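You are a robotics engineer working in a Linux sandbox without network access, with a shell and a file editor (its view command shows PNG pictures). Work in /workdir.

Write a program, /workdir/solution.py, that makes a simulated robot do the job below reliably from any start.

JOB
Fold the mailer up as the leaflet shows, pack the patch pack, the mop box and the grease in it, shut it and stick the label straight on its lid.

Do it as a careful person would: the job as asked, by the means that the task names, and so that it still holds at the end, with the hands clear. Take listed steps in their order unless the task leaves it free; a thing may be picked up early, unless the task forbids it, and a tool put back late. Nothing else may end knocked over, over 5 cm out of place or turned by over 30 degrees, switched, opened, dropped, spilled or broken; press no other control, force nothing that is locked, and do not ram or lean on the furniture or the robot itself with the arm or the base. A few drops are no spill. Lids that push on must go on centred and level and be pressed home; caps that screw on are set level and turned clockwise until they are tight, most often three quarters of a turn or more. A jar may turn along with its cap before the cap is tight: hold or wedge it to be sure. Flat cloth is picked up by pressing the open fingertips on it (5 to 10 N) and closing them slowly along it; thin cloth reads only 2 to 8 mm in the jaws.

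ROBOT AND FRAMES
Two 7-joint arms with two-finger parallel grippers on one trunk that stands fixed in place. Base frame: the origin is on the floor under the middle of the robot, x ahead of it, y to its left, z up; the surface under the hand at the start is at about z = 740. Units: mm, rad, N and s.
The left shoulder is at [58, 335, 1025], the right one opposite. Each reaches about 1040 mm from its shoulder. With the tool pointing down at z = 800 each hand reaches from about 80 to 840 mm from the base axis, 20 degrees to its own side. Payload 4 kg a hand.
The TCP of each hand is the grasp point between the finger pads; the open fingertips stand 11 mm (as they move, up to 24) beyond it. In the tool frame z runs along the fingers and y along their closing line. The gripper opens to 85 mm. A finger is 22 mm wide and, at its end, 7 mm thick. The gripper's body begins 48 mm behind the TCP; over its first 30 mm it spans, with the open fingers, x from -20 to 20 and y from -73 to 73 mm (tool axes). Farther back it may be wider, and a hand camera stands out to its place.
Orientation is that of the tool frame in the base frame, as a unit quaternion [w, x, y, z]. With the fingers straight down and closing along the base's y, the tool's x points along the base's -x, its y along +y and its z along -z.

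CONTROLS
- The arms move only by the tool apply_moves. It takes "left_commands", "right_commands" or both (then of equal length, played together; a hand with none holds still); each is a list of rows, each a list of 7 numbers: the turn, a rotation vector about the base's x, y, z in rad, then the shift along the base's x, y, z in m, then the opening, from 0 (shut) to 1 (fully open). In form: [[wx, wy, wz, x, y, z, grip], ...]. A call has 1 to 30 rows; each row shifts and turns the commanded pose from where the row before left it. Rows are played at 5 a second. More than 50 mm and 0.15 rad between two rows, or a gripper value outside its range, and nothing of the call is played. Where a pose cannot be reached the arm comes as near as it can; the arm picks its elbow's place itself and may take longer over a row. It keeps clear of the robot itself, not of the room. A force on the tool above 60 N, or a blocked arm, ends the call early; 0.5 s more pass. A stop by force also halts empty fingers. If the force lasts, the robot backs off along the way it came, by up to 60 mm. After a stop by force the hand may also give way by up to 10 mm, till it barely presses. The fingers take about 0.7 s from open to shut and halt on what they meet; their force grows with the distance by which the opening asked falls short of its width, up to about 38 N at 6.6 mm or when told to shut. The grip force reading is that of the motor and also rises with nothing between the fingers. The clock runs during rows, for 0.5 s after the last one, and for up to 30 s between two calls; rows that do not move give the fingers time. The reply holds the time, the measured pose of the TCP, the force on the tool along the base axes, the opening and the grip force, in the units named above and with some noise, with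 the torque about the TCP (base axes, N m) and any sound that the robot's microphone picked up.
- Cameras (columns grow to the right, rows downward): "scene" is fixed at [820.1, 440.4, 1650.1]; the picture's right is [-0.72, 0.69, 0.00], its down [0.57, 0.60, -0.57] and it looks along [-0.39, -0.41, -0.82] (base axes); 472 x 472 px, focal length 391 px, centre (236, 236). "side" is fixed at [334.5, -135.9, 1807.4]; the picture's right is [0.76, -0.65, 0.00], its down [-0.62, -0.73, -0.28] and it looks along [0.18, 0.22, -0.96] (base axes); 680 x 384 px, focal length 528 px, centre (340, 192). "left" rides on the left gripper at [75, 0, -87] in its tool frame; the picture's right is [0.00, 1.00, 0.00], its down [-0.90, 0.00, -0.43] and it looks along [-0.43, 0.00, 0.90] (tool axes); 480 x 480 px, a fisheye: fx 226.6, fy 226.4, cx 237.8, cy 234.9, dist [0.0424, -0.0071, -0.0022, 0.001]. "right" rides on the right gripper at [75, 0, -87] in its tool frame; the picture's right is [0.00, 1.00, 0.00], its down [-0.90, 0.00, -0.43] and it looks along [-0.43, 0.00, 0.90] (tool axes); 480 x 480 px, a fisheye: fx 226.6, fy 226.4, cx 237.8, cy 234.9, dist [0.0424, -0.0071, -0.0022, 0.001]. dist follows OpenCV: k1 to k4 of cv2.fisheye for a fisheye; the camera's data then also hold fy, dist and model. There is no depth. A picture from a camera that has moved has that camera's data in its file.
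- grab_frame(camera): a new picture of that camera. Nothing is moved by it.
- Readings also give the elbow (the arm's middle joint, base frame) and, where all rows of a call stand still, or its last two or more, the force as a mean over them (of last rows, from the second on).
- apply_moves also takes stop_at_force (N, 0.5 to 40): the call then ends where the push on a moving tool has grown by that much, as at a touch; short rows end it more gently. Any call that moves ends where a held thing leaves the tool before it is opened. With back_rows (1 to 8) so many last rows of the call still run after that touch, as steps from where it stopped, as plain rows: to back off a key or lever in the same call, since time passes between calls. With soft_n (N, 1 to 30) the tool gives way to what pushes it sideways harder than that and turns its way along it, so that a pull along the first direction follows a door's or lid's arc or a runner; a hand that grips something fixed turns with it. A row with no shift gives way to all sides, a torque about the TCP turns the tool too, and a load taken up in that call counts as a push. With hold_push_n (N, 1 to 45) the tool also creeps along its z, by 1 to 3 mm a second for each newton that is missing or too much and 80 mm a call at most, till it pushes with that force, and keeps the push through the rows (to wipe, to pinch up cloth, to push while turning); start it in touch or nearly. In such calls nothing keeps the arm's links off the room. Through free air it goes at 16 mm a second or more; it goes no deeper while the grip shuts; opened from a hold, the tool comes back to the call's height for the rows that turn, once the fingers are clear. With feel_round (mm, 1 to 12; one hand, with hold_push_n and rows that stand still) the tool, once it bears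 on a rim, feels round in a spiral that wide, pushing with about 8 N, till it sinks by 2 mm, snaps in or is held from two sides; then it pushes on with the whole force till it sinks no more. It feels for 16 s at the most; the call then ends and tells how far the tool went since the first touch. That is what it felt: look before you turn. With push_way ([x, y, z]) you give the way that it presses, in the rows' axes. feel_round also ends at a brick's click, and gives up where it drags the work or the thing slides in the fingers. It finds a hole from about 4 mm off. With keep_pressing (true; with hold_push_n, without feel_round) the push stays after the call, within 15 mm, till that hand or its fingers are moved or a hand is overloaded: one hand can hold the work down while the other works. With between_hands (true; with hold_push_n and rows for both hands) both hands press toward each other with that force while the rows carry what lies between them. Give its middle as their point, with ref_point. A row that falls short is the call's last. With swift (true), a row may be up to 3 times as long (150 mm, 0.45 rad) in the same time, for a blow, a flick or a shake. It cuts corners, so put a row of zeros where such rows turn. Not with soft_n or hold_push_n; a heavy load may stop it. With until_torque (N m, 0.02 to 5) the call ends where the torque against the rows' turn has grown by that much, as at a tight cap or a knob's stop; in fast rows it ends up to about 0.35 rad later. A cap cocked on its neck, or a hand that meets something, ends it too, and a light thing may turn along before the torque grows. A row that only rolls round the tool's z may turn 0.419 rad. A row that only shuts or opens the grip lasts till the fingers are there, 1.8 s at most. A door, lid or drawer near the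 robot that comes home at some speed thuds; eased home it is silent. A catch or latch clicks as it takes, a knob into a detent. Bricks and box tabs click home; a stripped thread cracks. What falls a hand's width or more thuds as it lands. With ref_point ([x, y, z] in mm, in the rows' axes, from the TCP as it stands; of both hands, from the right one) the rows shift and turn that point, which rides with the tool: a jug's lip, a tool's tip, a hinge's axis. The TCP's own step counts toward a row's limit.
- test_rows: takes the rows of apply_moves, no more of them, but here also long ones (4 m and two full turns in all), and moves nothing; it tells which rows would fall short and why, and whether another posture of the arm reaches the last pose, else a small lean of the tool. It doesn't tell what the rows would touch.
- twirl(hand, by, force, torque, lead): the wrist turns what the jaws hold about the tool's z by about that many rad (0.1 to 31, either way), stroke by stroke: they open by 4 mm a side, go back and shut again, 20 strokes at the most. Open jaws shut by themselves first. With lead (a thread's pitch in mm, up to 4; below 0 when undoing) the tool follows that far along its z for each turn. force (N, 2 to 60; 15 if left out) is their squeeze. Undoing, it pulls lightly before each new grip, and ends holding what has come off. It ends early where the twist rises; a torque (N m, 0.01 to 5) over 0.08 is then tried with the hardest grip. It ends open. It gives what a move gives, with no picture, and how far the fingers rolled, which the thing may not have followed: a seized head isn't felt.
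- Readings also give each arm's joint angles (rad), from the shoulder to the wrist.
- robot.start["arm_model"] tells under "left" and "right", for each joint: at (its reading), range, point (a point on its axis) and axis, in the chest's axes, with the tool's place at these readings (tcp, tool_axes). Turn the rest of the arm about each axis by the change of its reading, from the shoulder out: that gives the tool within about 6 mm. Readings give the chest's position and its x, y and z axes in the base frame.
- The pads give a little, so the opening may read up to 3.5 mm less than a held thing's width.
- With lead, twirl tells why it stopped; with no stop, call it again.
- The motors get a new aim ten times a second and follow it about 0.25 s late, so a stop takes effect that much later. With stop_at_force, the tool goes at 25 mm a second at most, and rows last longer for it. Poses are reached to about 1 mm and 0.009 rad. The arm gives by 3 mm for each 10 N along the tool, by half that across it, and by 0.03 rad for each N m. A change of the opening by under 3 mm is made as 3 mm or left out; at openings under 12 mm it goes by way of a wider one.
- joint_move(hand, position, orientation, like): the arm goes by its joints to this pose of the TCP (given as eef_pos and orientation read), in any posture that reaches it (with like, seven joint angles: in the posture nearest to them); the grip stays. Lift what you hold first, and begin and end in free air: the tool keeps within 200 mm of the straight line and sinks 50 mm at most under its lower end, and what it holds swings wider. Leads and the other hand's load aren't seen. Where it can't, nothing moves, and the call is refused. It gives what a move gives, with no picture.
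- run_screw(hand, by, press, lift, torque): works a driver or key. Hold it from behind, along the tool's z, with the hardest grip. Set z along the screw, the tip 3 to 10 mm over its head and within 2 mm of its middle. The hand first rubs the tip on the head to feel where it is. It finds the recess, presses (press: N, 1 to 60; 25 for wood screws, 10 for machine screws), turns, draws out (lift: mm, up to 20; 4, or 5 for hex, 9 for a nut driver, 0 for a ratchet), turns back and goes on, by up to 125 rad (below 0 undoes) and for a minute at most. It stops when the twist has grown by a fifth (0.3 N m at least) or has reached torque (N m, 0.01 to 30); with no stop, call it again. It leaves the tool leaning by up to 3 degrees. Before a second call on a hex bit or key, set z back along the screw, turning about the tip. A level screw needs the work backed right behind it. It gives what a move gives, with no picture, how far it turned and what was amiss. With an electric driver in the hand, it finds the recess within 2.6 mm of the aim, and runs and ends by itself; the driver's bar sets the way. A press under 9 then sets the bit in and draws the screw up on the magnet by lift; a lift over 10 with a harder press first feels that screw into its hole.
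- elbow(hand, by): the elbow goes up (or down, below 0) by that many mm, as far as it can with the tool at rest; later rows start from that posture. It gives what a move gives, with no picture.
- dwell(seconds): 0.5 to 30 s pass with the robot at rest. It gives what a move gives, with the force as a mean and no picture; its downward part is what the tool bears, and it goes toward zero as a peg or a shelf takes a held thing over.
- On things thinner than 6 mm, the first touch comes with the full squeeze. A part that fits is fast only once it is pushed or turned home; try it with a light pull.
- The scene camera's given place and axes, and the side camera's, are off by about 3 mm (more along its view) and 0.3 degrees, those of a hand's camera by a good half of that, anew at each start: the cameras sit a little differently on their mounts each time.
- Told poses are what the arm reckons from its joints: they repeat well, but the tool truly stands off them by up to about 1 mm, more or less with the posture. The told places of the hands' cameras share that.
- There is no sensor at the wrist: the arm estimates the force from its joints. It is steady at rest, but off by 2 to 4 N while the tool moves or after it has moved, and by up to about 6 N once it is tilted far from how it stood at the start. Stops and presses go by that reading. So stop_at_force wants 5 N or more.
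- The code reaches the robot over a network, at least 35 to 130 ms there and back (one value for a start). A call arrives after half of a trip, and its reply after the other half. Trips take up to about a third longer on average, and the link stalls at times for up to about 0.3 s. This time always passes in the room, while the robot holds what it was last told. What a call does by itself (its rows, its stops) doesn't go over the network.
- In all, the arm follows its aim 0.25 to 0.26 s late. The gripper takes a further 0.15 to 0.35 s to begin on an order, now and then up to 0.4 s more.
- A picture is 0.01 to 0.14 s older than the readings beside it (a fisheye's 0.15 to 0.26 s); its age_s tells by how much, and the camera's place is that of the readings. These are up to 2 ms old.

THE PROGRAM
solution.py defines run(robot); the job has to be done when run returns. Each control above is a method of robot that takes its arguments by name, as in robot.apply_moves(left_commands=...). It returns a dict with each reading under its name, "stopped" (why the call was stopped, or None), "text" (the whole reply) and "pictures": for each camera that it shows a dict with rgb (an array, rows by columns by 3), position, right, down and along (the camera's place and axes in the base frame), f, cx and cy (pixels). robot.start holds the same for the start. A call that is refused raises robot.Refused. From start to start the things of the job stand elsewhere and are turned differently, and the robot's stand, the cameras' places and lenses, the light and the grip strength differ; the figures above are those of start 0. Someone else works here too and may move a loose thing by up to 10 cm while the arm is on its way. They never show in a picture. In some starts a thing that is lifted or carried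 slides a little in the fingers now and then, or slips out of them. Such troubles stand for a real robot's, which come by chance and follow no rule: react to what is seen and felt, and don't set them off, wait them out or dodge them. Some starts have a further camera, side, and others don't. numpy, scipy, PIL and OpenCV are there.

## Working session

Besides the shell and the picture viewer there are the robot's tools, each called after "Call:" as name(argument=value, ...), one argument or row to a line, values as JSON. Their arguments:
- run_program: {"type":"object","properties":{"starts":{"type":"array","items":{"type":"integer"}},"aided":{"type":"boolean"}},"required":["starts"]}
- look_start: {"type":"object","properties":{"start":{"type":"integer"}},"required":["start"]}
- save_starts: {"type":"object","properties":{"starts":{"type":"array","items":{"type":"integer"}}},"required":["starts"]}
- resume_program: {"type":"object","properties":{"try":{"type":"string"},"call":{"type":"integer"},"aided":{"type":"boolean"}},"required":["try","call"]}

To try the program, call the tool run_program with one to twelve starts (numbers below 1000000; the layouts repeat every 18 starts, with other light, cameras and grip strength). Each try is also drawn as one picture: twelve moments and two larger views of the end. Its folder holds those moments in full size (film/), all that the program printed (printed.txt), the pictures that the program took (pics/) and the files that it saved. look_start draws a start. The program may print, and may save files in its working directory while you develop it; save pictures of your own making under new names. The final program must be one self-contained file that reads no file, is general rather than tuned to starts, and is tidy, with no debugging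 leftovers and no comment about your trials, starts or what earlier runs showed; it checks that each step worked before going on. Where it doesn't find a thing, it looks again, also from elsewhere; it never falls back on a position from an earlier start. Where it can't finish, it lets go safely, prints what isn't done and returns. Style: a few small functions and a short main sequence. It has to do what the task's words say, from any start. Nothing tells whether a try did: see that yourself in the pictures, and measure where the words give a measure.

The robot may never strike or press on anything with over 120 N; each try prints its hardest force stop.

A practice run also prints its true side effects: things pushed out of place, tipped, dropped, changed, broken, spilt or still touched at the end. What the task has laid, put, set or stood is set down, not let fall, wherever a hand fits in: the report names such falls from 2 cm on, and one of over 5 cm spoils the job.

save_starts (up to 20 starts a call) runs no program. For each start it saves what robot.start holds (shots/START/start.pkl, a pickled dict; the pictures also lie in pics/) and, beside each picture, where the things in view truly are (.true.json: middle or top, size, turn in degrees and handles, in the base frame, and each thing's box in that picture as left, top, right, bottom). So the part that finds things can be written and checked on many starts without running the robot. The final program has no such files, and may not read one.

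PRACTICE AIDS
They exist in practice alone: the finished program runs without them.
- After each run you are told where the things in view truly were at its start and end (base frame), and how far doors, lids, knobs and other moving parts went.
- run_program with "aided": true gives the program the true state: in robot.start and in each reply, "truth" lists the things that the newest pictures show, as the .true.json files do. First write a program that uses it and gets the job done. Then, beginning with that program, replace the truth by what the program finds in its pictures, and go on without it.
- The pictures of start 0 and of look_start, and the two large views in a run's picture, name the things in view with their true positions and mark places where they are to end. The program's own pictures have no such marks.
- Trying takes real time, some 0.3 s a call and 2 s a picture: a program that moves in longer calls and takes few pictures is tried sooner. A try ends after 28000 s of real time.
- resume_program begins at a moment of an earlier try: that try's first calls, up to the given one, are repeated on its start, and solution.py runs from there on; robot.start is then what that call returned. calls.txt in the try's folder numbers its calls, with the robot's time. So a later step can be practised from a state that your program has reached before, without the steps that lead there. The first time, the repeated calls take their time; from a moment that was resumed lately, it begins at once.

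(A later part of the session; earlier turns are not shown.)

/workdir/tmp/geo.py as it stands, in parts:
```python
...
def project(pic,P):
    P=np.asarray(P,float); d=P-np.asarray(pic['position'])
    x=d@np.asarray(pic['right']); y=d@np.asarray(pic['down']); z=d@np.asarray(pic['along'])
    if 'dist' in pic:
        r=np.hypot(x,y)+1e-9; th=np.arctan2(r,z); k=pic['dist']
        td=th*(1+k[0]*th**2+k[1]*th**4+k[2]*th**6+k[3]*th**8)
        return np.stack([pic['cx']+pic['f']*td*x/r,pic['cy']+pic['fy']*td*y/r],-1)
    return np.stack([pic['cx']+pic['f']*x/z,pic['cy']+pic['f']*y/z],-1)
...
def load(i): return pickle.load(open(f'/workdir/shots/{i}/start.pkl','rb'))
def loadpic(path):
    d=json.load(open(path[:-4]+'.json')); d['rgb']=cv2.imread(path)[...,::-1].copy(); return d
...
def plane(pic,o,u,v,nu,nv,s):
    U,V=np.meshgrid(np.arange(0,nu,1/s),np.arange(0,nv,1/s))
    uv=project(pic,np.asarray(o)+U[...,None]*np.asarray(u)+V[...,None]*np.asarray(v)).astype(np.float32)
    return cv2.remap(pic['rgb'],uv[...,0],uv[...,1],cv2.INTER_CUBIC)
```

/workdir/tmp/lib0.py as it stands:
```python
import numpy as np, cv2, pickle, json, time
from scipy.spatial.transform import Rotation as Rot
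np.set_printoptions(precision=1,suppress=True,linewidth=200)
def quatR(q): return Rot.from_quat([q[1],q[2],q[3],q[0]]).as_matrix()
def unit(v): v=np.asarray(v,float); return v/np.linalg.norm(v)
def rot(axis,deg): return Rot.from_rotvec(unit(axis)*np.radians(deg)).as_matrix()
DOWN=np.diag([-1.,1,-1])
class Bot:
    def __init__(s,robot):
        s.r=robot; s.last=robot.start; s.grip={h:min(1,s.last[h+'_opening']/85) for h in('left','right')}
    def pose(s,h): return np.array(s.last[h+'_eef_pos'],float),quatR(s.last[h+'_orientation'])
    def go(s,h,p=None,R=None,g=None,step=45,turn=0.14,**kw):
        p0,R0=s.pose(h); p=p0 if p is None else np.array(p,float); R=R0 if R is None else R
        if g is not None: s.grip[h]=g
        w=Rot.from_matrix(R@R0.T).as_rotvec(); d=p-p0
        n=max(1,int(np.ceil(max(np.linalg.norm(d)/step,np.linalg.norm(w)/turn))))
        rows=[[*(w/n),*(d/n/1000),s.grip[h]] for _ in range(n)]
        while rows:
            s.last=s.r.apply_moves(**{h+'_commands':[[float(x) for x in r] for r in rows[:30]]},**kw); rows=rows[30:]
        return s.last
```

Call:
run_program(
  starts=[0],
)

```text
start 0: the program ran to its end; ended at 40 s after 38 calls; force stops 0; side effects: none; picture: runs/003_start0/film.png
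truly, at the start (base frame, mm): mailer middle [537.0, 48.0, 741.0], turned -53.0 degrees; patch pack middle [417.0, 320.0, 749.0], turned 112.0 degrees; mailer inside top [540.0, 51.0, 743.0], turned -53.0 degrees; mop box middle [633.0, 349.0, 748.0], turned 144.0 degrees; grease middle [414.0, -311.0, 750.0], turned -138.0 degrees; label middle [647.0, -322.0, 816.0], turned -62.0 degrees; mailer left back ear middle [531.0, 195.0, 741.0], turned to 0.0 degrees (shut 90.0, open 0.0); mailer left wall top middle [440.0, 176.0, 741.0], turned to 0.0 degrees (shut 90.0, open 0.0); mailer left inner wall middle [421.0, 201.0, 741.0], turned to 0.0 degrees (shut 90.0, open 0.0); mailer left outer wall middle [460.0, 150.0, 741.0], turned to -0.0 degrees (shut 90.0, open 0.0); mailer left lid wing middle [607.0, 237.0, 741.0], turned to 0.0 degrees (shut 90.0, open 0.0); mailer left front ear middle [397.0, 93.0, 741.0], turned to -0.0 degrees (shut 90.0, open 0.0); mailer back wall middle [605.0, 100.0, 741.0], turned to -0.0 degrees (shut 90.0, open 0.0); mailer lid middle [672.0, 151.0, 741.0], turned to -0.0 degrees (shut 90.0, open 0.0); mailer right front ear middle [542.0, -98.0, 741.0], turned to -0.0 degrees (shut 90.0, open 0.0); mailer front wall middle [469.0, -3.0, 741.0], turned to 0.0 degrees (shut 90.0, open 0.0)
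truly, at the end (base frame, mm): mailer middle [537.0, 48.0, 741.0], turned -53.0 degrees; patch pack middle [417.0, 320.0, 749.0], turned 112.0 degrees; mailer inside top [540.0, 51.0, 743.0], turned -53.0 degrees; mop box middle [633.0, 349.0, 748.0], turned 144.0 degrees; grease middle [414.0, -311.0, 750.0], turned -138.0 degrees; label middle [647.0, -322.0, 816.0], turned -62.0 degrees; mailer leaflet middle [901.0, -22.0, 873.0], turned -93.0 degrees; mailer right inner wall middle [653.0, -105.0, 741.0], turned to 0.0 degrees (shut 90.0, open 0.0); mailer right back ear middle [676.0, 4.0, 741.0], turned to 0.0 degrees (shut 90.0, open 0.0); mailer right wall top middle [633.0, -79.0, 741.0], turned to 0.0 degrees (shut 90.0, open 0.0); label feeder middle [694.0, -297.0, 777.0], turned -62.0 degrees; mailer right lid wing middle [738.0, 65.0, 741.0], turned to 0.0 degrees (shut 90.0, open 0.0); mailer right outer wall middle [614.0, -53.0, 741.0], turned to -0.0 degrees (shut 90.0, open 0.0); mailer right front ear middle [542.0, -98.0, 741.0], turned to -0.0 degrees (shut 90.0, open 0.0); mailer lid middle [672.0, 151.0, 741.0], turned to -0.0 degrees (shut 90.0, open 0.0); mailer back wall middle [605.0, 100.0, 741.0], turned to -0.0 degrees (shut 90.0, open 0.0)
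truly, parts that move: mailer left back ear turns from 90 (shut) to 0 (open) degrees: 0 at the start, 0 to 0 on the way, 0 at the end; mailer left wall top turns from 90 (shut) to 0 (open) degrees: 0 at the start, 0 to 0 on the way, 0 at the end; mailer left inner wall turns from 90 (shut) to 0 (open) degrees: 0 at the start, 0 to 0 on the way, 0 at the end; mailer left outer wall turns from 90 (shut) to 0 (open) degrees: -0 at the start, -0 to -0 on the way, -0 at the end; mailer left lid wing turns from 90 (shut) to 0 (open) degrees: 0 at the start, 0 to 0 on the way, 0 at the end; mailer left front ear turns from 90 (shut) to 0 (open) degrees: -0 at the start, -0 to -0 on the way, -0 at the end; mailer back wall turns from 90 (shut) to 0 (open) degrees: -0 at the start, -0 to -0 on the way, -0 at the end; mailer lid turns from 90 (shut) to 0 (open) degrees: -0 at the start, -0 to -0 on the way, -0 at the end
```

```bash
cd /workdir; python3 -c "
import sys,glob; sys.path.insert(0,'tmp')
from geo import *
fs=sorted(glob.glob('runs/003_start0/pics/*_left.png'))[1:]
print(fs)
o=np.array([804,-17,744.]); u=np.array([14,417,0.]);u/=np.linalg.norm(u); v=np.array([97,-3,158.]);v/=np.linalg.norm(v)
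ims=[];i=0
for s,cs in ((300,232),(205,135),(110,45)):
  row=[]
  for y in ((155,52,-52,-155) if s!=205 else (-155,-52,52,155)):
    p=loadpic(fs[i]); i+=1
    w=130
    if s==110: y*=.7
    row.append(plane(p,o+u*(y+w/2)+v*(cs+w/2),-u,-v,w,w,3.6)[...,::-1])
  ims.append(np.hstack(row if s!=205 else row[::-1]))
cv2.imwrite('tmp/a.png',np.vstack(ims))
"
```

```text
['runs/003_start0/pics/006_left.png', 'runs/003_start0/pics/009_left.png', 'runs/003_start0/pics/013_left.png', 'runs/003_start0/pics/016_left.png', 'runs/003_start0/pics/020_left.png', 'runs/003_start0/pics/023_left.png', 'runs/003_start0/pics/027_left.png', 'runs/003_start0/pics/030_left.png', 'runs/003_start0/pics/034_left.png', 'runs/003_start0/pics/037_left.png', 'runs/003_start0/pics/041_left.png', 'runs/003_start0/pics/044_left.png']
```

View /workdir/tmp/a.png

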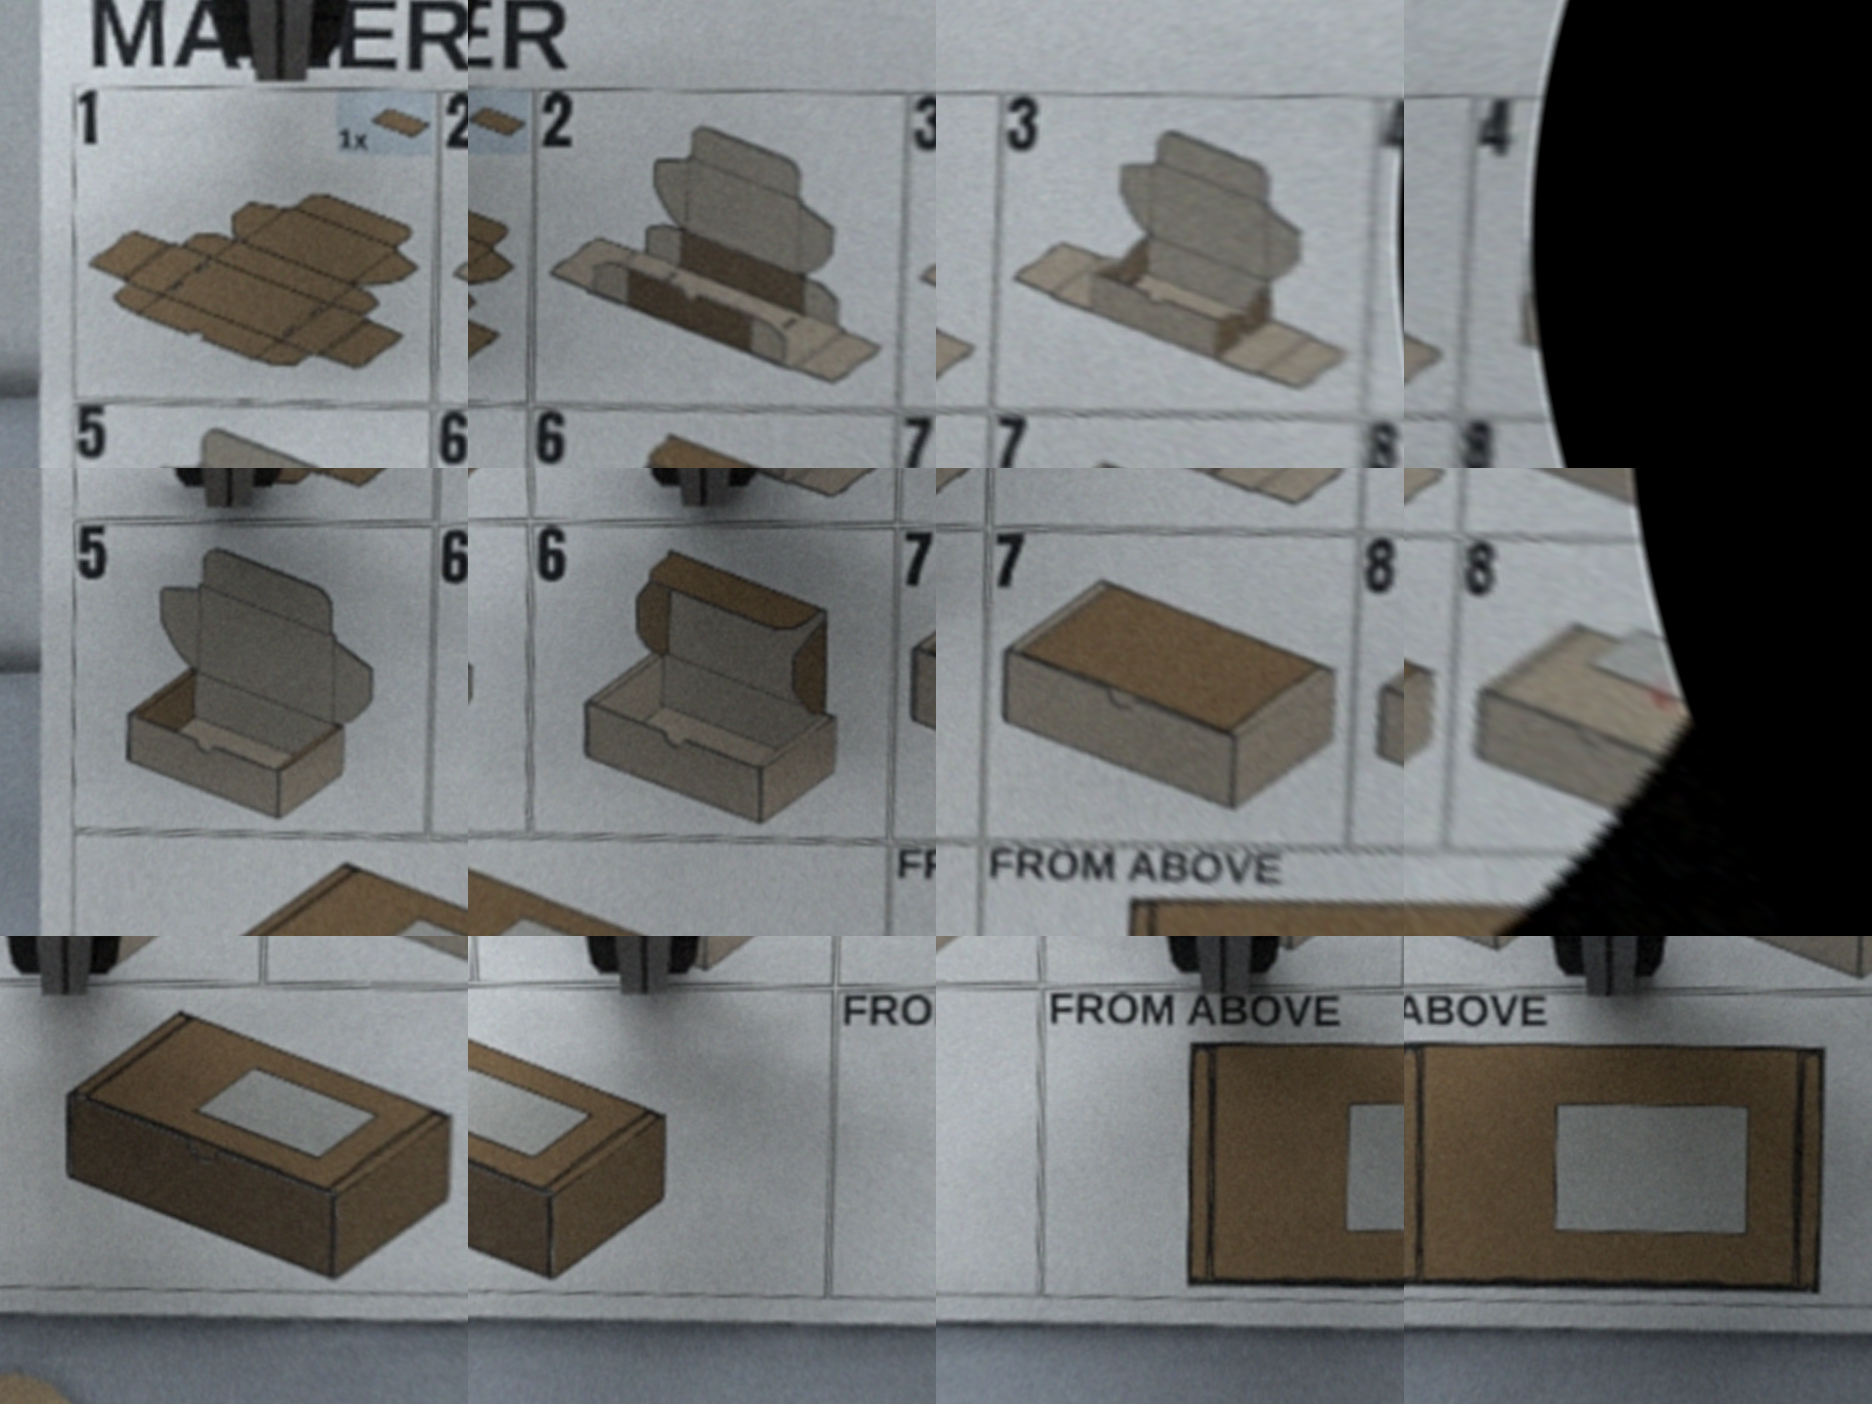

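```bash
cd /workdir; cat > tmp/g.py <<'E'
import json,numpy as np,collections
acc=collections.defaultdict(list)
for i in range(18):
    t={}
    for c in ('scene','side','left','right'):
        for x in json.load(open(f'shots/{i}/pics/000_{c}.true.json'))['things']: t[x['name']]=x
    m=t['mailer']; a=np.radians(m['yaw']); R=np.array([[np.cos(a),np.sin(a),0],[-np.sin(a),np.cos(a),0],[0,0,1]])
    for n,x in t.items():
        if 'pivot' in x:
            for k in ('pivot','centre'): acc[n,k].append(R@(np.array(x[k])-m['centre']))
            if 'handles' in x: acc[n,'h'].append(R@(np.array(x['handles'][0])-m['centre']))
    if 'label feeder' in t:
        f=t['label feeder']; a=np.radians(f['yaw']); R=np.array([[np.cos(a),np.sin(a),0],[-np.sin(a),np.cos(a),0],[0,0,1]])
        acc['label','c'].append(R@(np.array(t['label']['centre'])-f['centre']))
for k in sorted(acc): print(k,np.mean(acc[k],0).round(1),len(acc[k]))
E
python3 tmp/g.py
cat tmp/lib0.py > solution.py; cat >> solution.py <<'E'
def run(robot):
    b=Bot(robot)
    b.go('right',[430,-400,1050])
    R=rot([0,1,0],25)@DOWN
    b.go('left',[500,100,950],R,g=0)
    for x,y in ((460,150),(460,10),(460,-130),(600,-70),(600,90),(700,10)):
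        b.go('left',[x,y,790],R); robot.dwell(seconds=0.5); robot.grab_frame(camera='left')
    b.go('left',[560,10,950],R); robot.dwell(seconds=0.5); robot.grab_frame(camera='left')
    # look at the other gripper
    b.go('left',[500,150,950],rot([1,0,0],-70)@rot([0,0,1],-90)@DOWN)
    for g in (1,0.5,0):
      for a in (0,90):
        b.go('right',[500,10,900],rot([0,0,1],a)@DOWN,g=g); robot.dwell(seconds=1.0); robot.grab_frame(camera='left'); print(b.last['right_eef_pos'],b.last['right_opening'])
E
```

```text
('label', 'c') [  0.  -53.1  39. ] 15
('mailer back wall', 'centre') [-0.2 85.8  0. ] 5
('mailer back wall', 'pivot') [-0.  56.4  0. ] 5
('mailer front wall', 'centre') [ -0.3 -85.4   0. ] 4
('mailer front wall', 'pivot') [ -0.4 -56.6   0. ] 4
('mailer left back ear', 'centre') [-1.197e+02  8.450e+01  1.000e-01] 11
('mailer left back ear', 'h') [-1.392e+02  8.070e+01  1.000e-01] 11
('mailer left back ear', 'pivot') [-94.7  86.4   0. ] 11
('mailer left front ear', 'centre') [-120.3  -83.8    0. ] 13
('mailer left front ear', 'h') [-139.7  -79.8    0. ] 13
('mailer left front ear', 'pivot') [-95.3 -85.9   0. ] 13
('mailer left inner wall', 'centre') [-1.917e+02  8.000e-01  1.000e-01] 15
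('mailer left inner wall', 'h') [-2.124e+02  6.000e-01  1.000e-01] 15
('mailer left inner wall', 'pivot') [-1.631e+02  6.000e-01  1.000e-01] 15
('mailer left lid wing', 'centre') [-1.076e+02  1.707e+02  1.000e-01] 7
('mailer left lid wing', 'h') [-1.272e+02  1.825e+02  1.000e-01] 7
('mailer left lid wing', 'pivot') [-8.650e+01  1.683e+02  1.000e-01] 7
('mailer left outer wall', 'centre') [-127.6    0.3    0. ] 15
('mailer left outer wall', 'pivot') [-98.4   0.2   0. ] 15
('mailer left wall top', 'centre') [-1.6e+02  5.0e-01  1.0e-01] 16
('mailer left wall top', 'pivot') [-1.564e+02  4.000e-01  1.000e-01] 16
('mailer lid', 'centre') [1.000e-01 1.695e+02 0.000e+00] 5
('mailer lid', 'pivot') [1.000e-01 1.146e+02 0.000e+00] 5
('mailer right back ear', 'centre') [120.   83.8   0. ] 13
('mailer right back ear', 'h') [139.7  79.9   0. ] 13
('mailer right back ear', 'pivot') [95.2 85.9  0. ] 13
('mailer right front ear', 'centre') [119.5 -84.4   0. ] 8
('mailer right front ear', 'h') [139.1 -80.7   0. ] 8
('mailer right front ear', 'pivot') [ 94.5 -86.6   0. ] 8
('mailer right inner wall', 'centre') [191.5  -0.6   0. ] 15
('mailer right inner wall', 'h') [212.5  -0.9   0. ] 15
('mailer right inner wall', 'pivot') [163.1  -0.7   0. ] 15
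('mailer right lid wing', 'centre') [108.4 170.1   0. ] 6
('mailer right lid wing', 'h') [128.3 181.8   0. ] 6
('mailer right lid wing', 'pivot') [ 87.  167.8   0. ] 6
('mailer right outer wall', 'centre') [127.5  -0.3   0. ] 12
('mailer right outer wall', 'pivot') [98.3 -0.3  0. ] 12
('mailer right wall top', 'centre') [159.7  -0.5   0. ] 14
('mailer right wall top', 'pivot') [156.4  -0.6   0. ] 14
('mailer tuck flap', 'centre') [  1.2 249.8   0. ] 3
('mailer tuck flap', 'h') [  1.1 267.4   0. ] 3
('mailer tuck flap', 'pivot') [  1.1 224.1   0. ] 3
```

Call:
run_program(
  starts=[2],
)

```text
start 2: the program ran to its end; ended at 56 s after 42 calls; force stops 0; side effects: none; picture: runs/004_start2/film.png
truly, at the start (base frame, mm): mailer middle [513.0, 11.0, 741.0], turned -86.0 degrees; patch pack middle [447.0, 342.0, 749.0], turned -74.0 degrees; mailer inside top [517.0, 12.0, 743.0], turned -86.0 degrees; mop box middle [643.0, 298.0, 748.0], turned 56.0 degrees; grease middle [442.0, -358.0, 750.0], turned 132.0 degrees; label middle [603.0, -298.0, 816.0], turned -112.0 degrees; mailer left wall top middle [503.0, 171.0, 742.0], turned to -0.0 degrees (shut 90.0, open 0.0); mailer left outer wall middle [505.0, 139.0, 741.0], turned to 0.0 degrees (shut 90.0, open 0.0); mailer left inner wall middle [501.0, 203.0, 742.0], turned to -0.0 degrees (shut 90.0, open 0.0); mailer left back ear middle [589.0, 136.0, 742.0], turned to 0.0 degrees (shut 90.0, open 0.0); mailer left front ear middle [421.0, 126.0, 741.0], turned to -0.0 degrees (shut 90.0, open 0.0); mailer right inner wall middle [525.0, -180.0, 741.0], turned to 0.0 degrees (shut 90.0, open 0.0); mailer right wall top middle [523.0, -148.0, 741.0], turned to 0.0 degrees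 (shut 90.0, open 0.0); mailer right outer wall middle [521.0, -116.0, 741.0], turned to -0.0 degrees (shut 90.0, open 0.0); mailer right front ear middle [436.0, -113.0, 741.0], turned to -0.0 degrees (shut 90.0, open 0.0); mailer left lid wing middle [676.0, 130.0, 742.0], turned to 0.0 degrees (shut 90.0, open 0.0)
truly, at the end (base frame, mm): mailer middle [513.0, 11.0, 741.0], turned -86.0 degrees; patch pack middle [447.0, 342.0, 749.0], turned -74.0 degrees; mailer inside top [517.0, 12.0, 743.0], turned -86.0 degrees; mop box middle [643.0, 298.0, 748.0], turned 56.0 degrees; grease middle [442.0, -358.0, 750.0], turned 132.0 degrees; label middle [603.0, -298.0, 816.0], turned -112.0 degrees; mailer front wall middle [428.0, 6.0, 741.0], turned to 0.0 degrees (shut 90.0, open 0.0); mailer back wall middle [598.0, 17.0, 741.0], turned to 0.0 degrees (shut 90.0, open 0.0); mailer left outer wall middle [505.0, 139.0, 741.0], turned to 0.0 degrees (shut 90.0, open 0.0); mailer right outer wall middle [521.0, -116.0, 741.0], turned to -0.0 degrees (shut 90.0, open 0.0); mailer left wall top middle [503.0, 171.0, 742.0], turned to -0.0 degrees (shut 90.0, open 0.0); mailer right front ear middle [436.0, -113.0, 741.0], turned to -0.0 degrees (shut 90.0, open 0.0); mailer left front ear middle [421.0, 126.0, 741.0], turned to -0.0 degrees (shut 90.0, open 0.0); mailer left back ear middle [589.0, 136.0, 742.0], turned to 0.0 degrees (shut 90.0, open 0.0); mailer left inner wall middle [501.0, 203.0, 742.0], turned to -0.0 degrees (shut 90.0, open 0.0); mailer right back ear middle [604.0, -103.0, 741.0], turned to 0.0 degrees (shut 90.0, open 0.0)
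truly, parts that move: mailer left wall top turns from 90 (shut) to 0 (open) degrees: -0 at the start, -0 to -0 on the way, -0 at the end; mailer left outer wall turns from 90 (shut) to 0 (open) degrees: 0 at the start, 0 to 0 on the way, 0 at the end; mailer left inner wall turns from 90 (shut) to 0 (open) degrees: -0 at the start, -0 to -0 on the way, -0 at the end; mailer left back ear turns from 90 (shut) to 0 (open) degrees: 0 at the start, 0 to 0 on the way, 0 at the end; mailer left front ear turns from 90 (shut) to 0 (open) degrees: -0 at the start, -0 to -0 on the way, -0 at the end; mailer right inner wall turns from 90 (shut) to 0 (open) degrees: 0 at the start, 0 to 0 on the way, 0 at the end; mailer right wall top turns from 90 (shut) to 0 (open) degrees: 0 at the start, 0 to 0 on the way, 0 at the end; mailer right outer wall turns from 90 (shut) to 0 (open) degrees: -0 at the start, -0 to -0 on the way, -0 at the end
[500.3, 9.0, 898.5] 85.3
[499.1, 9.4, 898.3] 85.3
[500.1, 10.1, 901.1] 42.9
[498.8, 10.5, 899.0] 42.9
[500.1, 9.3, 901.0] 0.0
[500.1, 10.7, 898.8] 0.0
```

```bash
cd /workdir; cat > tmp/v.py <<'E'
import sys,glob; sys.path.insert(0,'tmp')
from geo import *
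fs=sorted(glob.glob('runs/004_start2/pics/*_left.png'))[1:]
a=np.radians(-86.2); u=np.array([np.cos(a),np.sin(a),0]); v=np.array([-np.sin(a),np.cos(a),0]); c=np.array([513,11,743.])
s=3; acc=0; W=0
for f in fs[:6]:
    p=loadpic(f)
    o=c-240*u+290*v
    im=plane(p,o,u,-v,480,420,s).astype(float)
    U,V=np.meshgrid(np.arange(0,480,1/s),np.arange(0,420,1/s))
    P=o+U[...,None]*u-V[...,None]*v
    uv=project(p,P)
    w=1/np.linalg.norm(P-p['position'],axis=-1)**14*1e30*(np.hypot(uv[...,0]-240,uv[...,1]-235)<215)*(uv[...,1]<255+np.clip(np.abs(uv[...,0]-240)-20,0,100))+1e-30
    acc=acc+im*w[...,None]; W=W+w
im=(acc/W[...,None]).astype(np.uint8)[...,::-1].copy()
for x in range(-240,240,20):
    cv2.line(im,((x+240)*s,0),((x+240)*s,12),(0,0,255)); cv2.putText(im,str(x),((x+240)*s-12,24),0,.4,(0,0,255))
    for y in range(-120,290,20): cv2.circle(im,((x+240)*s,(290-y)*s),1,(0,0,255))
for y in range(-120,290,20): cv2.putText(im,str(y),(0,(290-y)*s+4),0,.4,(0,0,255))
cv2.imwrite('tmp/a.png',im)
ims=[cv2.imread(f) for f in fs[7:13]]
cv2.imwrite('tmp/b.png',np.vstack([np.hstack(ims[r::2]) for r in range(2)]))
E
python3 tmp/v.py
```

```text
(no output)
```

View /workdir/tmp/a.png

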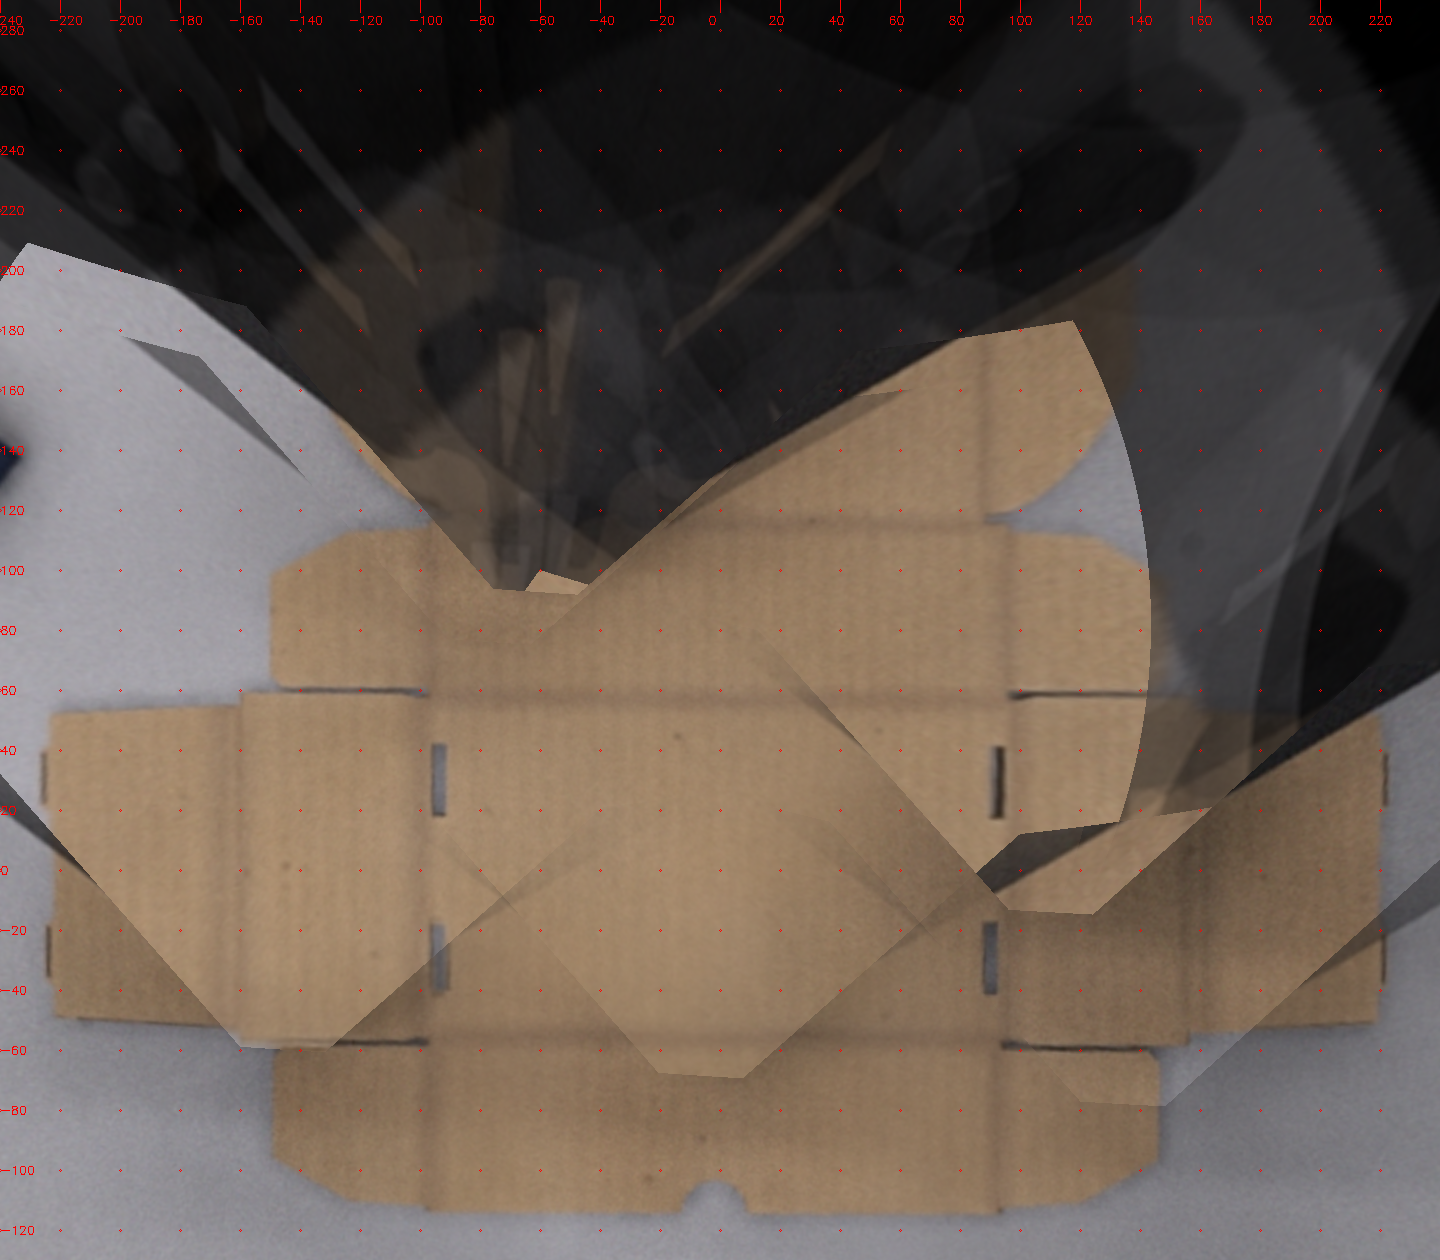

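View /workdir/tmp/b.png

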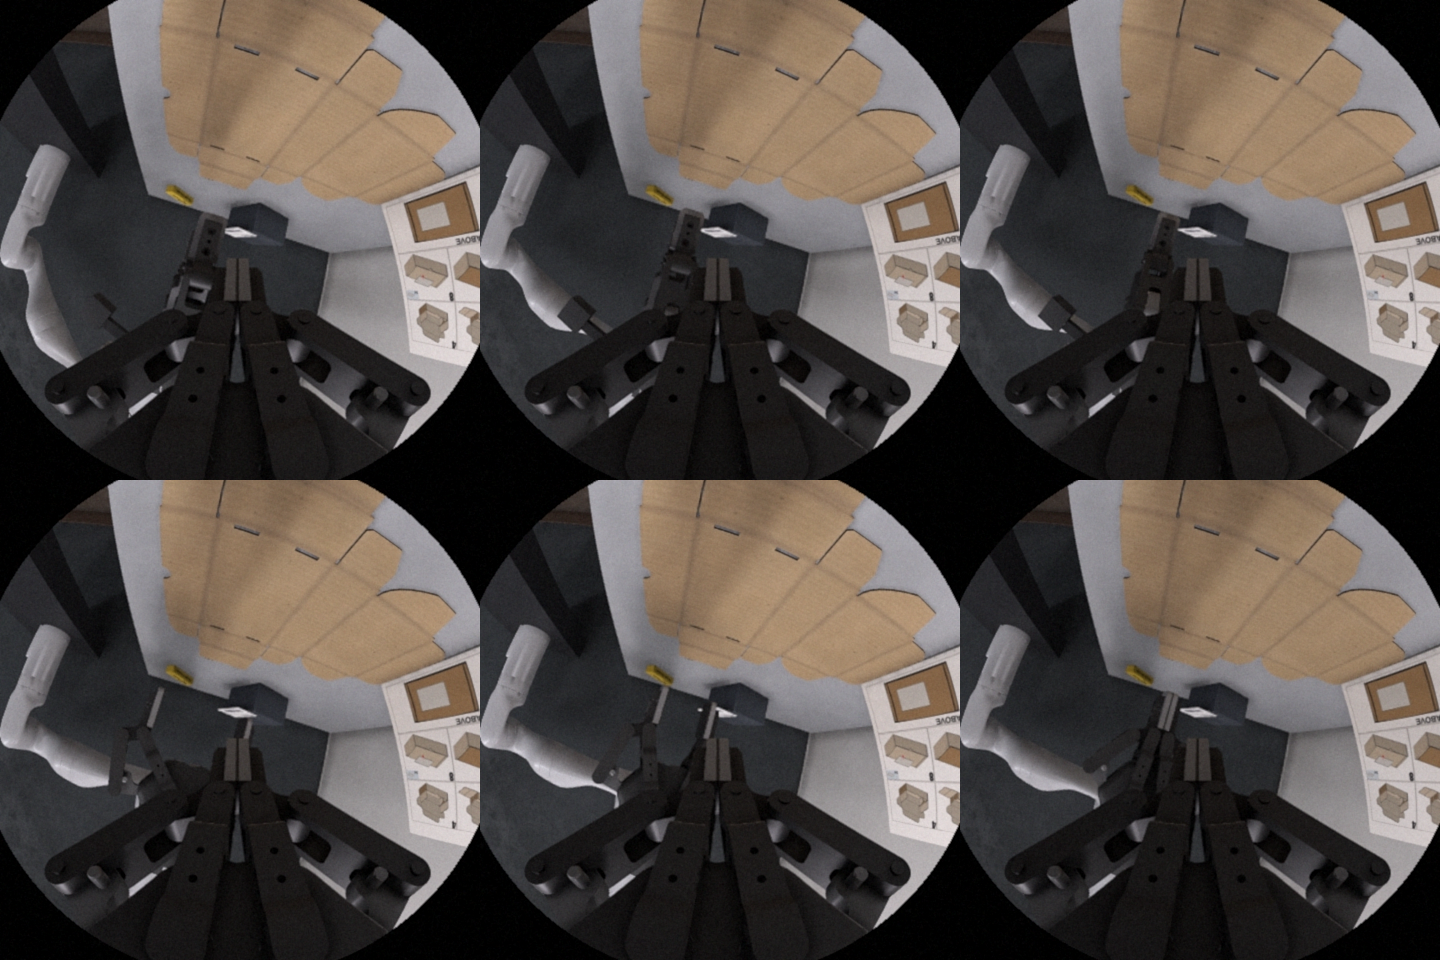

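```bash
cd /workdir; cat tmp/lib0.py > solution.py; cat >> solution.py <<'E'
def run(robot):
    b=Bot(robot)
    def mv(tag,rows,**kw):
        r=b.last=robot.apply_moves(left_commands=rows,**kw)
        print(tag,r['time'],r['left_eef_pos'],r['left_orientation'],r['left_force'],r['left_opening'],r['stopped'])
        return r
    b.go('right',[430,-400,1050])
    b.go('left',[560,260,800],DOWN,g=0)
    Z=[0,0,0,0,0,0,0]
    for i in range(3): mv('zero',[Z])
    r=mv('touch',[[0,0,0,0,0,-.005,0]]*10,stop_at_force=6); print(r['text'])
    for i in range(2): mv('zero',[Z]*3)
    for i in range(3):
        mv('down',[[0,0,0,0,0,-.002,0]]); mv('zero',[Z]*3)
    mv('up',[[0,0,0,0,0,.02,0]]);mv('zero',[Z]*3)
    for i in range(4):
        mv('x1',[[0,0,0,0.001,0,0,0]])
    mv('x-40',[[0,0,0,-0.04,0,0,0]]);mv('zero',[Z]);mv('zero',[Z])
    mv('x+40',[[0,0,0,0.01,0,0,0]]*4);mv('zero',[Z]);mv('zero',[Z])
    mv('open',[[0,0,0,0,0,0,1]]); 
    r=mv('touch',[[0,0,0,0,0,-.005,1]]*10,stop_at_force=6)
    Z=[0,0,0,0,0,0,1]
    mv('zero',[Z]*3)
    for i in range(3):
        mv('down',[[0,0,0,0,0,-.002,1]]); mv('zero',[Z]*3)
    mv('up',[[0,0,0,0,0,.04,1]])
    b.grip['left']=0
    b.go('left',[513,11,790],DOWN)
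    Z=[0,0,0,0,0,0,0]
    r=mv('touch',[[0,0,0,0,0,-.005,0]]*10,stop_at_force=6)
    mv('zero',[Z]*3)
    for i in range(2):
        mv('down',[[0,0,0,0,0,-.002,0]]); mv('zero',[Z]*3)
    robot.grab_frame(camera='scene')
    mv('drag',[[0,0,0,-0.005,0,0,0]]*4)
    mv('zero',[Z]*3)
    r=robot.grab_frame(camera='scene'); print([t for t in r['truth'] if t['name']=='mailer'] if isinstance(r['truth'],list) else r['truth'])
    mv('up',[[0,0,0,0,0,.04,0]])
    t=robot.test_rows(left_commands=[[0,0,0,0,-0.3,0,0],[0,0,0,0,-0.3,0.2,0]]); print(t)
E
```

```text
(no output)
```

Call:
run_program(
  starts=[2],
  aided=true,
)

```text
start 2: the program ran to its end; ended at 51 s after 49 calls; force stops 0; side effects: none; picture: runs/005_start2/film.png
truly, at the start (base frame, mm): mailer middle [513.0, 11.0, 741.0], turned -86.0 degrees; patch pack middle [447.0, 342.0, 749.0], turned -74.0 degrees; mailer inside top [517.0, 12.0, 743.0], turned -86.0 degrees; mop box middle [643.0, 298.0, 748.0], turned 56.0 degrees; grease middle [442.0, -358.0, 750.0], turned 132.0 degrees; label middle [603.0, -298.0, 816.0], turned -112.0 degrees; mailer left wall top middle [503.0, 171.0, 742.0], turned to -0.0 degrees (shut 90.0, open 0.0); mailer left outer wall middle [505.0, 139.0, 741.0], turned to 0.0 degrees (shut 90.0, open 0.0); mailer left inner wall middle [501.0, 203.0, 742.0], turned to -0.0 degrees (shut 90.0, open 0.0); mailer left back ear middle [589.0, 136.0, 742.0], turned to 0.0 degrees (shut 90.0, open 0.0); mailer left front ear middle [421.0, 126.0, 741.0], turned to -0.0 degrees (shut 90.0, open 0.0); mailer right inner wall middle [525.0, -180.0, 741.0], turned to 0.0 degrees (shut 90.0, open 0.0); mailer right wall top middle [523.0, -148.0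, 741.0], turned to 0.0 degrees (shut 90.0, open 0.0); mailer right outer wall middle [521.0, -116.0, 741.0], turned to -0.0 degrees (shut 90.0, open 0.0); mailer right front ear middle [436.0, -113.0, 741.0], turned to -0.0 degrees (shut 90.0, open 0.0); mailer left lid wing middle [676.0, 130.0, 742.0], turned to 0.0 degrees (shut 90.0, open 0.0)
truly, at the end (base frame, mm): mailer middle [503.0, 11.0, 741.0], turned -86.0 degrees; patch pack middle [447.0, 342.0, 749.0], turned -74.0 degrees; mailer inside top [507.0, 11.0, 743.0], turned -86.0 degrees; mop box middle [643.0, 298.0, 748.0], turned 56.0 degrees; grease middle [442.0, -358.0, 750.0], turned 132.0 degrees; label middle [603.0, -298.0, 816.0], turned -112.0 degrees; mailer front wall middle [418.0, 5.0, 742.0], turned to 0.0 degrees (shut 90.0, open 0.0); mailer back wall middle [589.0, 16.0, 742.0], turned to 0.0 degrees (shut 90.0, open 0.0); mailer left outer wall middle [495.0, 138.0, 742.0], turned to 0.0 degrees (shut 90.0, open 0.0); mailer right outer wall middle [511.0, -117.0, 742.0], turned to 0.0 degrees (shut 90.0, open 0.0); mailer left front ear middle [412.0, 125.0, 742.0], turned to 0.0 degrees (shut 90.0, open 0.0); mailer right front ear middle [426.0, -114.0, 742.0], turned to 0.0 degrees (shut 90.0, open 0.0); mailer left back ear middle [580.0, 135.0, 742.0], turned to 0.0 degrees (shut 90.0, open 0.0); mailer right back ear middle [595.0, -104.0, 742.0], turned to 0.0 degrees (shut 90.0, open 0.0); mailer left wall top middle [493.0, 170.0, 742.0], turned to -0.0 degrees (shut 90.0, open 0.0); mailer right wall top middle [513.0, -149.0, 742.0], turned to -0.0 degrees (shut 90.0, open 0.0)
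truly, parts that move: mailer left wall top turns from 90 (shut) to 0 (open) degrees: -0 at the start, -0 to -0 on the way, -0 at the end; mailer left outer wall turns from 90 (shut) to 0 (open) degrees: 0 at the start, 0 to 0 on the way, 0 at the end; mailer left inner wall turns from 90 (shut) to 0 (open) degrees: -0 at the start, -0 to -0 on the way, -0 at the end; mailer left back ear turns from 90 (shut) to 0 (open) degrees: 0 at the start, 0 to 0 on the way, 0 at the end; mailer left front ear turns from 90 (shut) to 0 (open) degrees: -0 at the start, -0 to -0 on the way, 0 at the end; mailer right inner wall turns from 90 (shut) to 0 (open) degrees: 0 at the start, 0 to 0 on the way, 0 at the end; mailer right wall top turns from 90 (shut) to 0 (open) degrees: 0 at the start, 0 to 0 on the way, -0 at the end; mailer right outer wall turns from 90 (shut) to 0 (open) degrees: -0 at the start, -0 to -0 on the way, 0 at the end
, 758.0]}, {'name': 'mailer inside', 'top': [507.0, 11.0, 743.0], 'size': [152.0, 86.0], 'yaw': -86.0}, {'name': 'mop box', 'centre': [643.0, 298.0, 748.0], 'size': [90.0, 40.0, 17.0], 'yaw': 56.0, 'tilt': 0, 'foot_top_z': [740.0, 757.0]}, {'name': 'grease', 'centre': [442.0, -358.0, 750.0], 'size': [85.0, 28.0, 20.0], 'yaw': 132.0, 'tilt': 0, 'foot_top_z': [740.0, 760.0]}, {'name': 'label', 'centre': [603.0, -298.0, 816.0], 'size': [90.0, 60.0, 0.0], 'yaw': -112.0, 'tilt': 0, 'foot_top_z': [815.0, 816.0]}, {'name': 'mailer front wall', 'centre': [418.0, 5.0, 742.0], 'moves': 'turns', 'axis': [-0.06, 1.0, 0.0], 'pivot': [447.0, 7.0, 741.0], 'now': 0.0, 'shut_open': [90.0, 0.0]}, {'name': 'mailer back wall', 'centre': [589.0, 16.0, 742.0], 'moves': 'turns', 'axis': [0.06, -1.0, 0.0], 'pivot': [560.0, 14.0, 741.0], 'now': 0.0, 'shut_open': [90.0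, 0.0]}, {'name': 'mailer left outer wall', 'centre': [495.0, 138.0, 742.0], 'moves': 'turns', 'axis': [1.0, 0.06, 0.0], 'pivot': [497.0, 109.0, 741.0], 'now': 0.0, 'shut_open': [90.0, 0.0]}, {'name': 'mailer right outer wall', 'centre': [511.0, -117.0, 742.0], 'moves': 'turns', 'axis': [-1.0, -0.06, 0.0], 'pivot': [509.0, -88.0, 741.0], 'now': 0.0, 'shut_open': [90.0, 0.0]}, {'name': 'mailer left front ear', 'centre': [412.0, 125.0, 742.0], 'handles': [[414.0, 145.0, 742.0]], 'moves': 'turns', 'axis': [1.0, 0.06, 0.0], 'pivot': [411.0, 100.0, 742.0], 'now': 0.0, 'shut_open': [90.0, 0.0]}, {'name': 'mailer right front ear', 'centre': [426.0, -114.0, 742.0], 'handles': [[432.0, -134.0, 742.0]], 'moves': 'turns', 'axis': [-1.0, -0.06, 0.0], 'pivot': [423.0, -89.0, 742.0], 'now': 0.0, 'shut_open': [90.0, 0.0]}, {'name': 'mailer left back ear', 'centre': [580.0, 135.0, 742.0], 'handles': [[575.0, 155.0, 742.0]], 'moves': 'turns', 'axis': [1.0, 0.06, 0.0], 'pivot': [583.0, 111.0, 742.0], 'now': 0.0, 'shut_open': [90.0, 0.0]}, {'name': 'mailer right back ear', 'centre': [595.0, -104.0, 742.0], 'handles': [[592.0, -124.0, 742.0]], 'moves': 'turns', 'axis': [-1.0, -0.06, 0.0], 'pivot': [595.0, -79.0, 742.0], 'now': 0.0, 'shut_open': [90.0, 0.0]}, {'name': 'mailer left wall top', 'centre': [493.0, 170.0, 742.0], 'moves': 'turns', 'axis': [1.0, 0.06, 0.0], 'pivot': [494.0, 167.0, 742.0], 'now': -0.0, 'shut_open': [90.0, 0.0]}, {'name': 'mailer right wall top', 'centre': [513.0, -149.0, 742.0], 'moves': 'turns', 'axis': [-1.0, -0.06, 0.0], 'pivot': [513.0, -145.0, 742.0], 'now': -0.0, 'shut_open': [90.0, 0.0]}], 'pictures': {}}
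```

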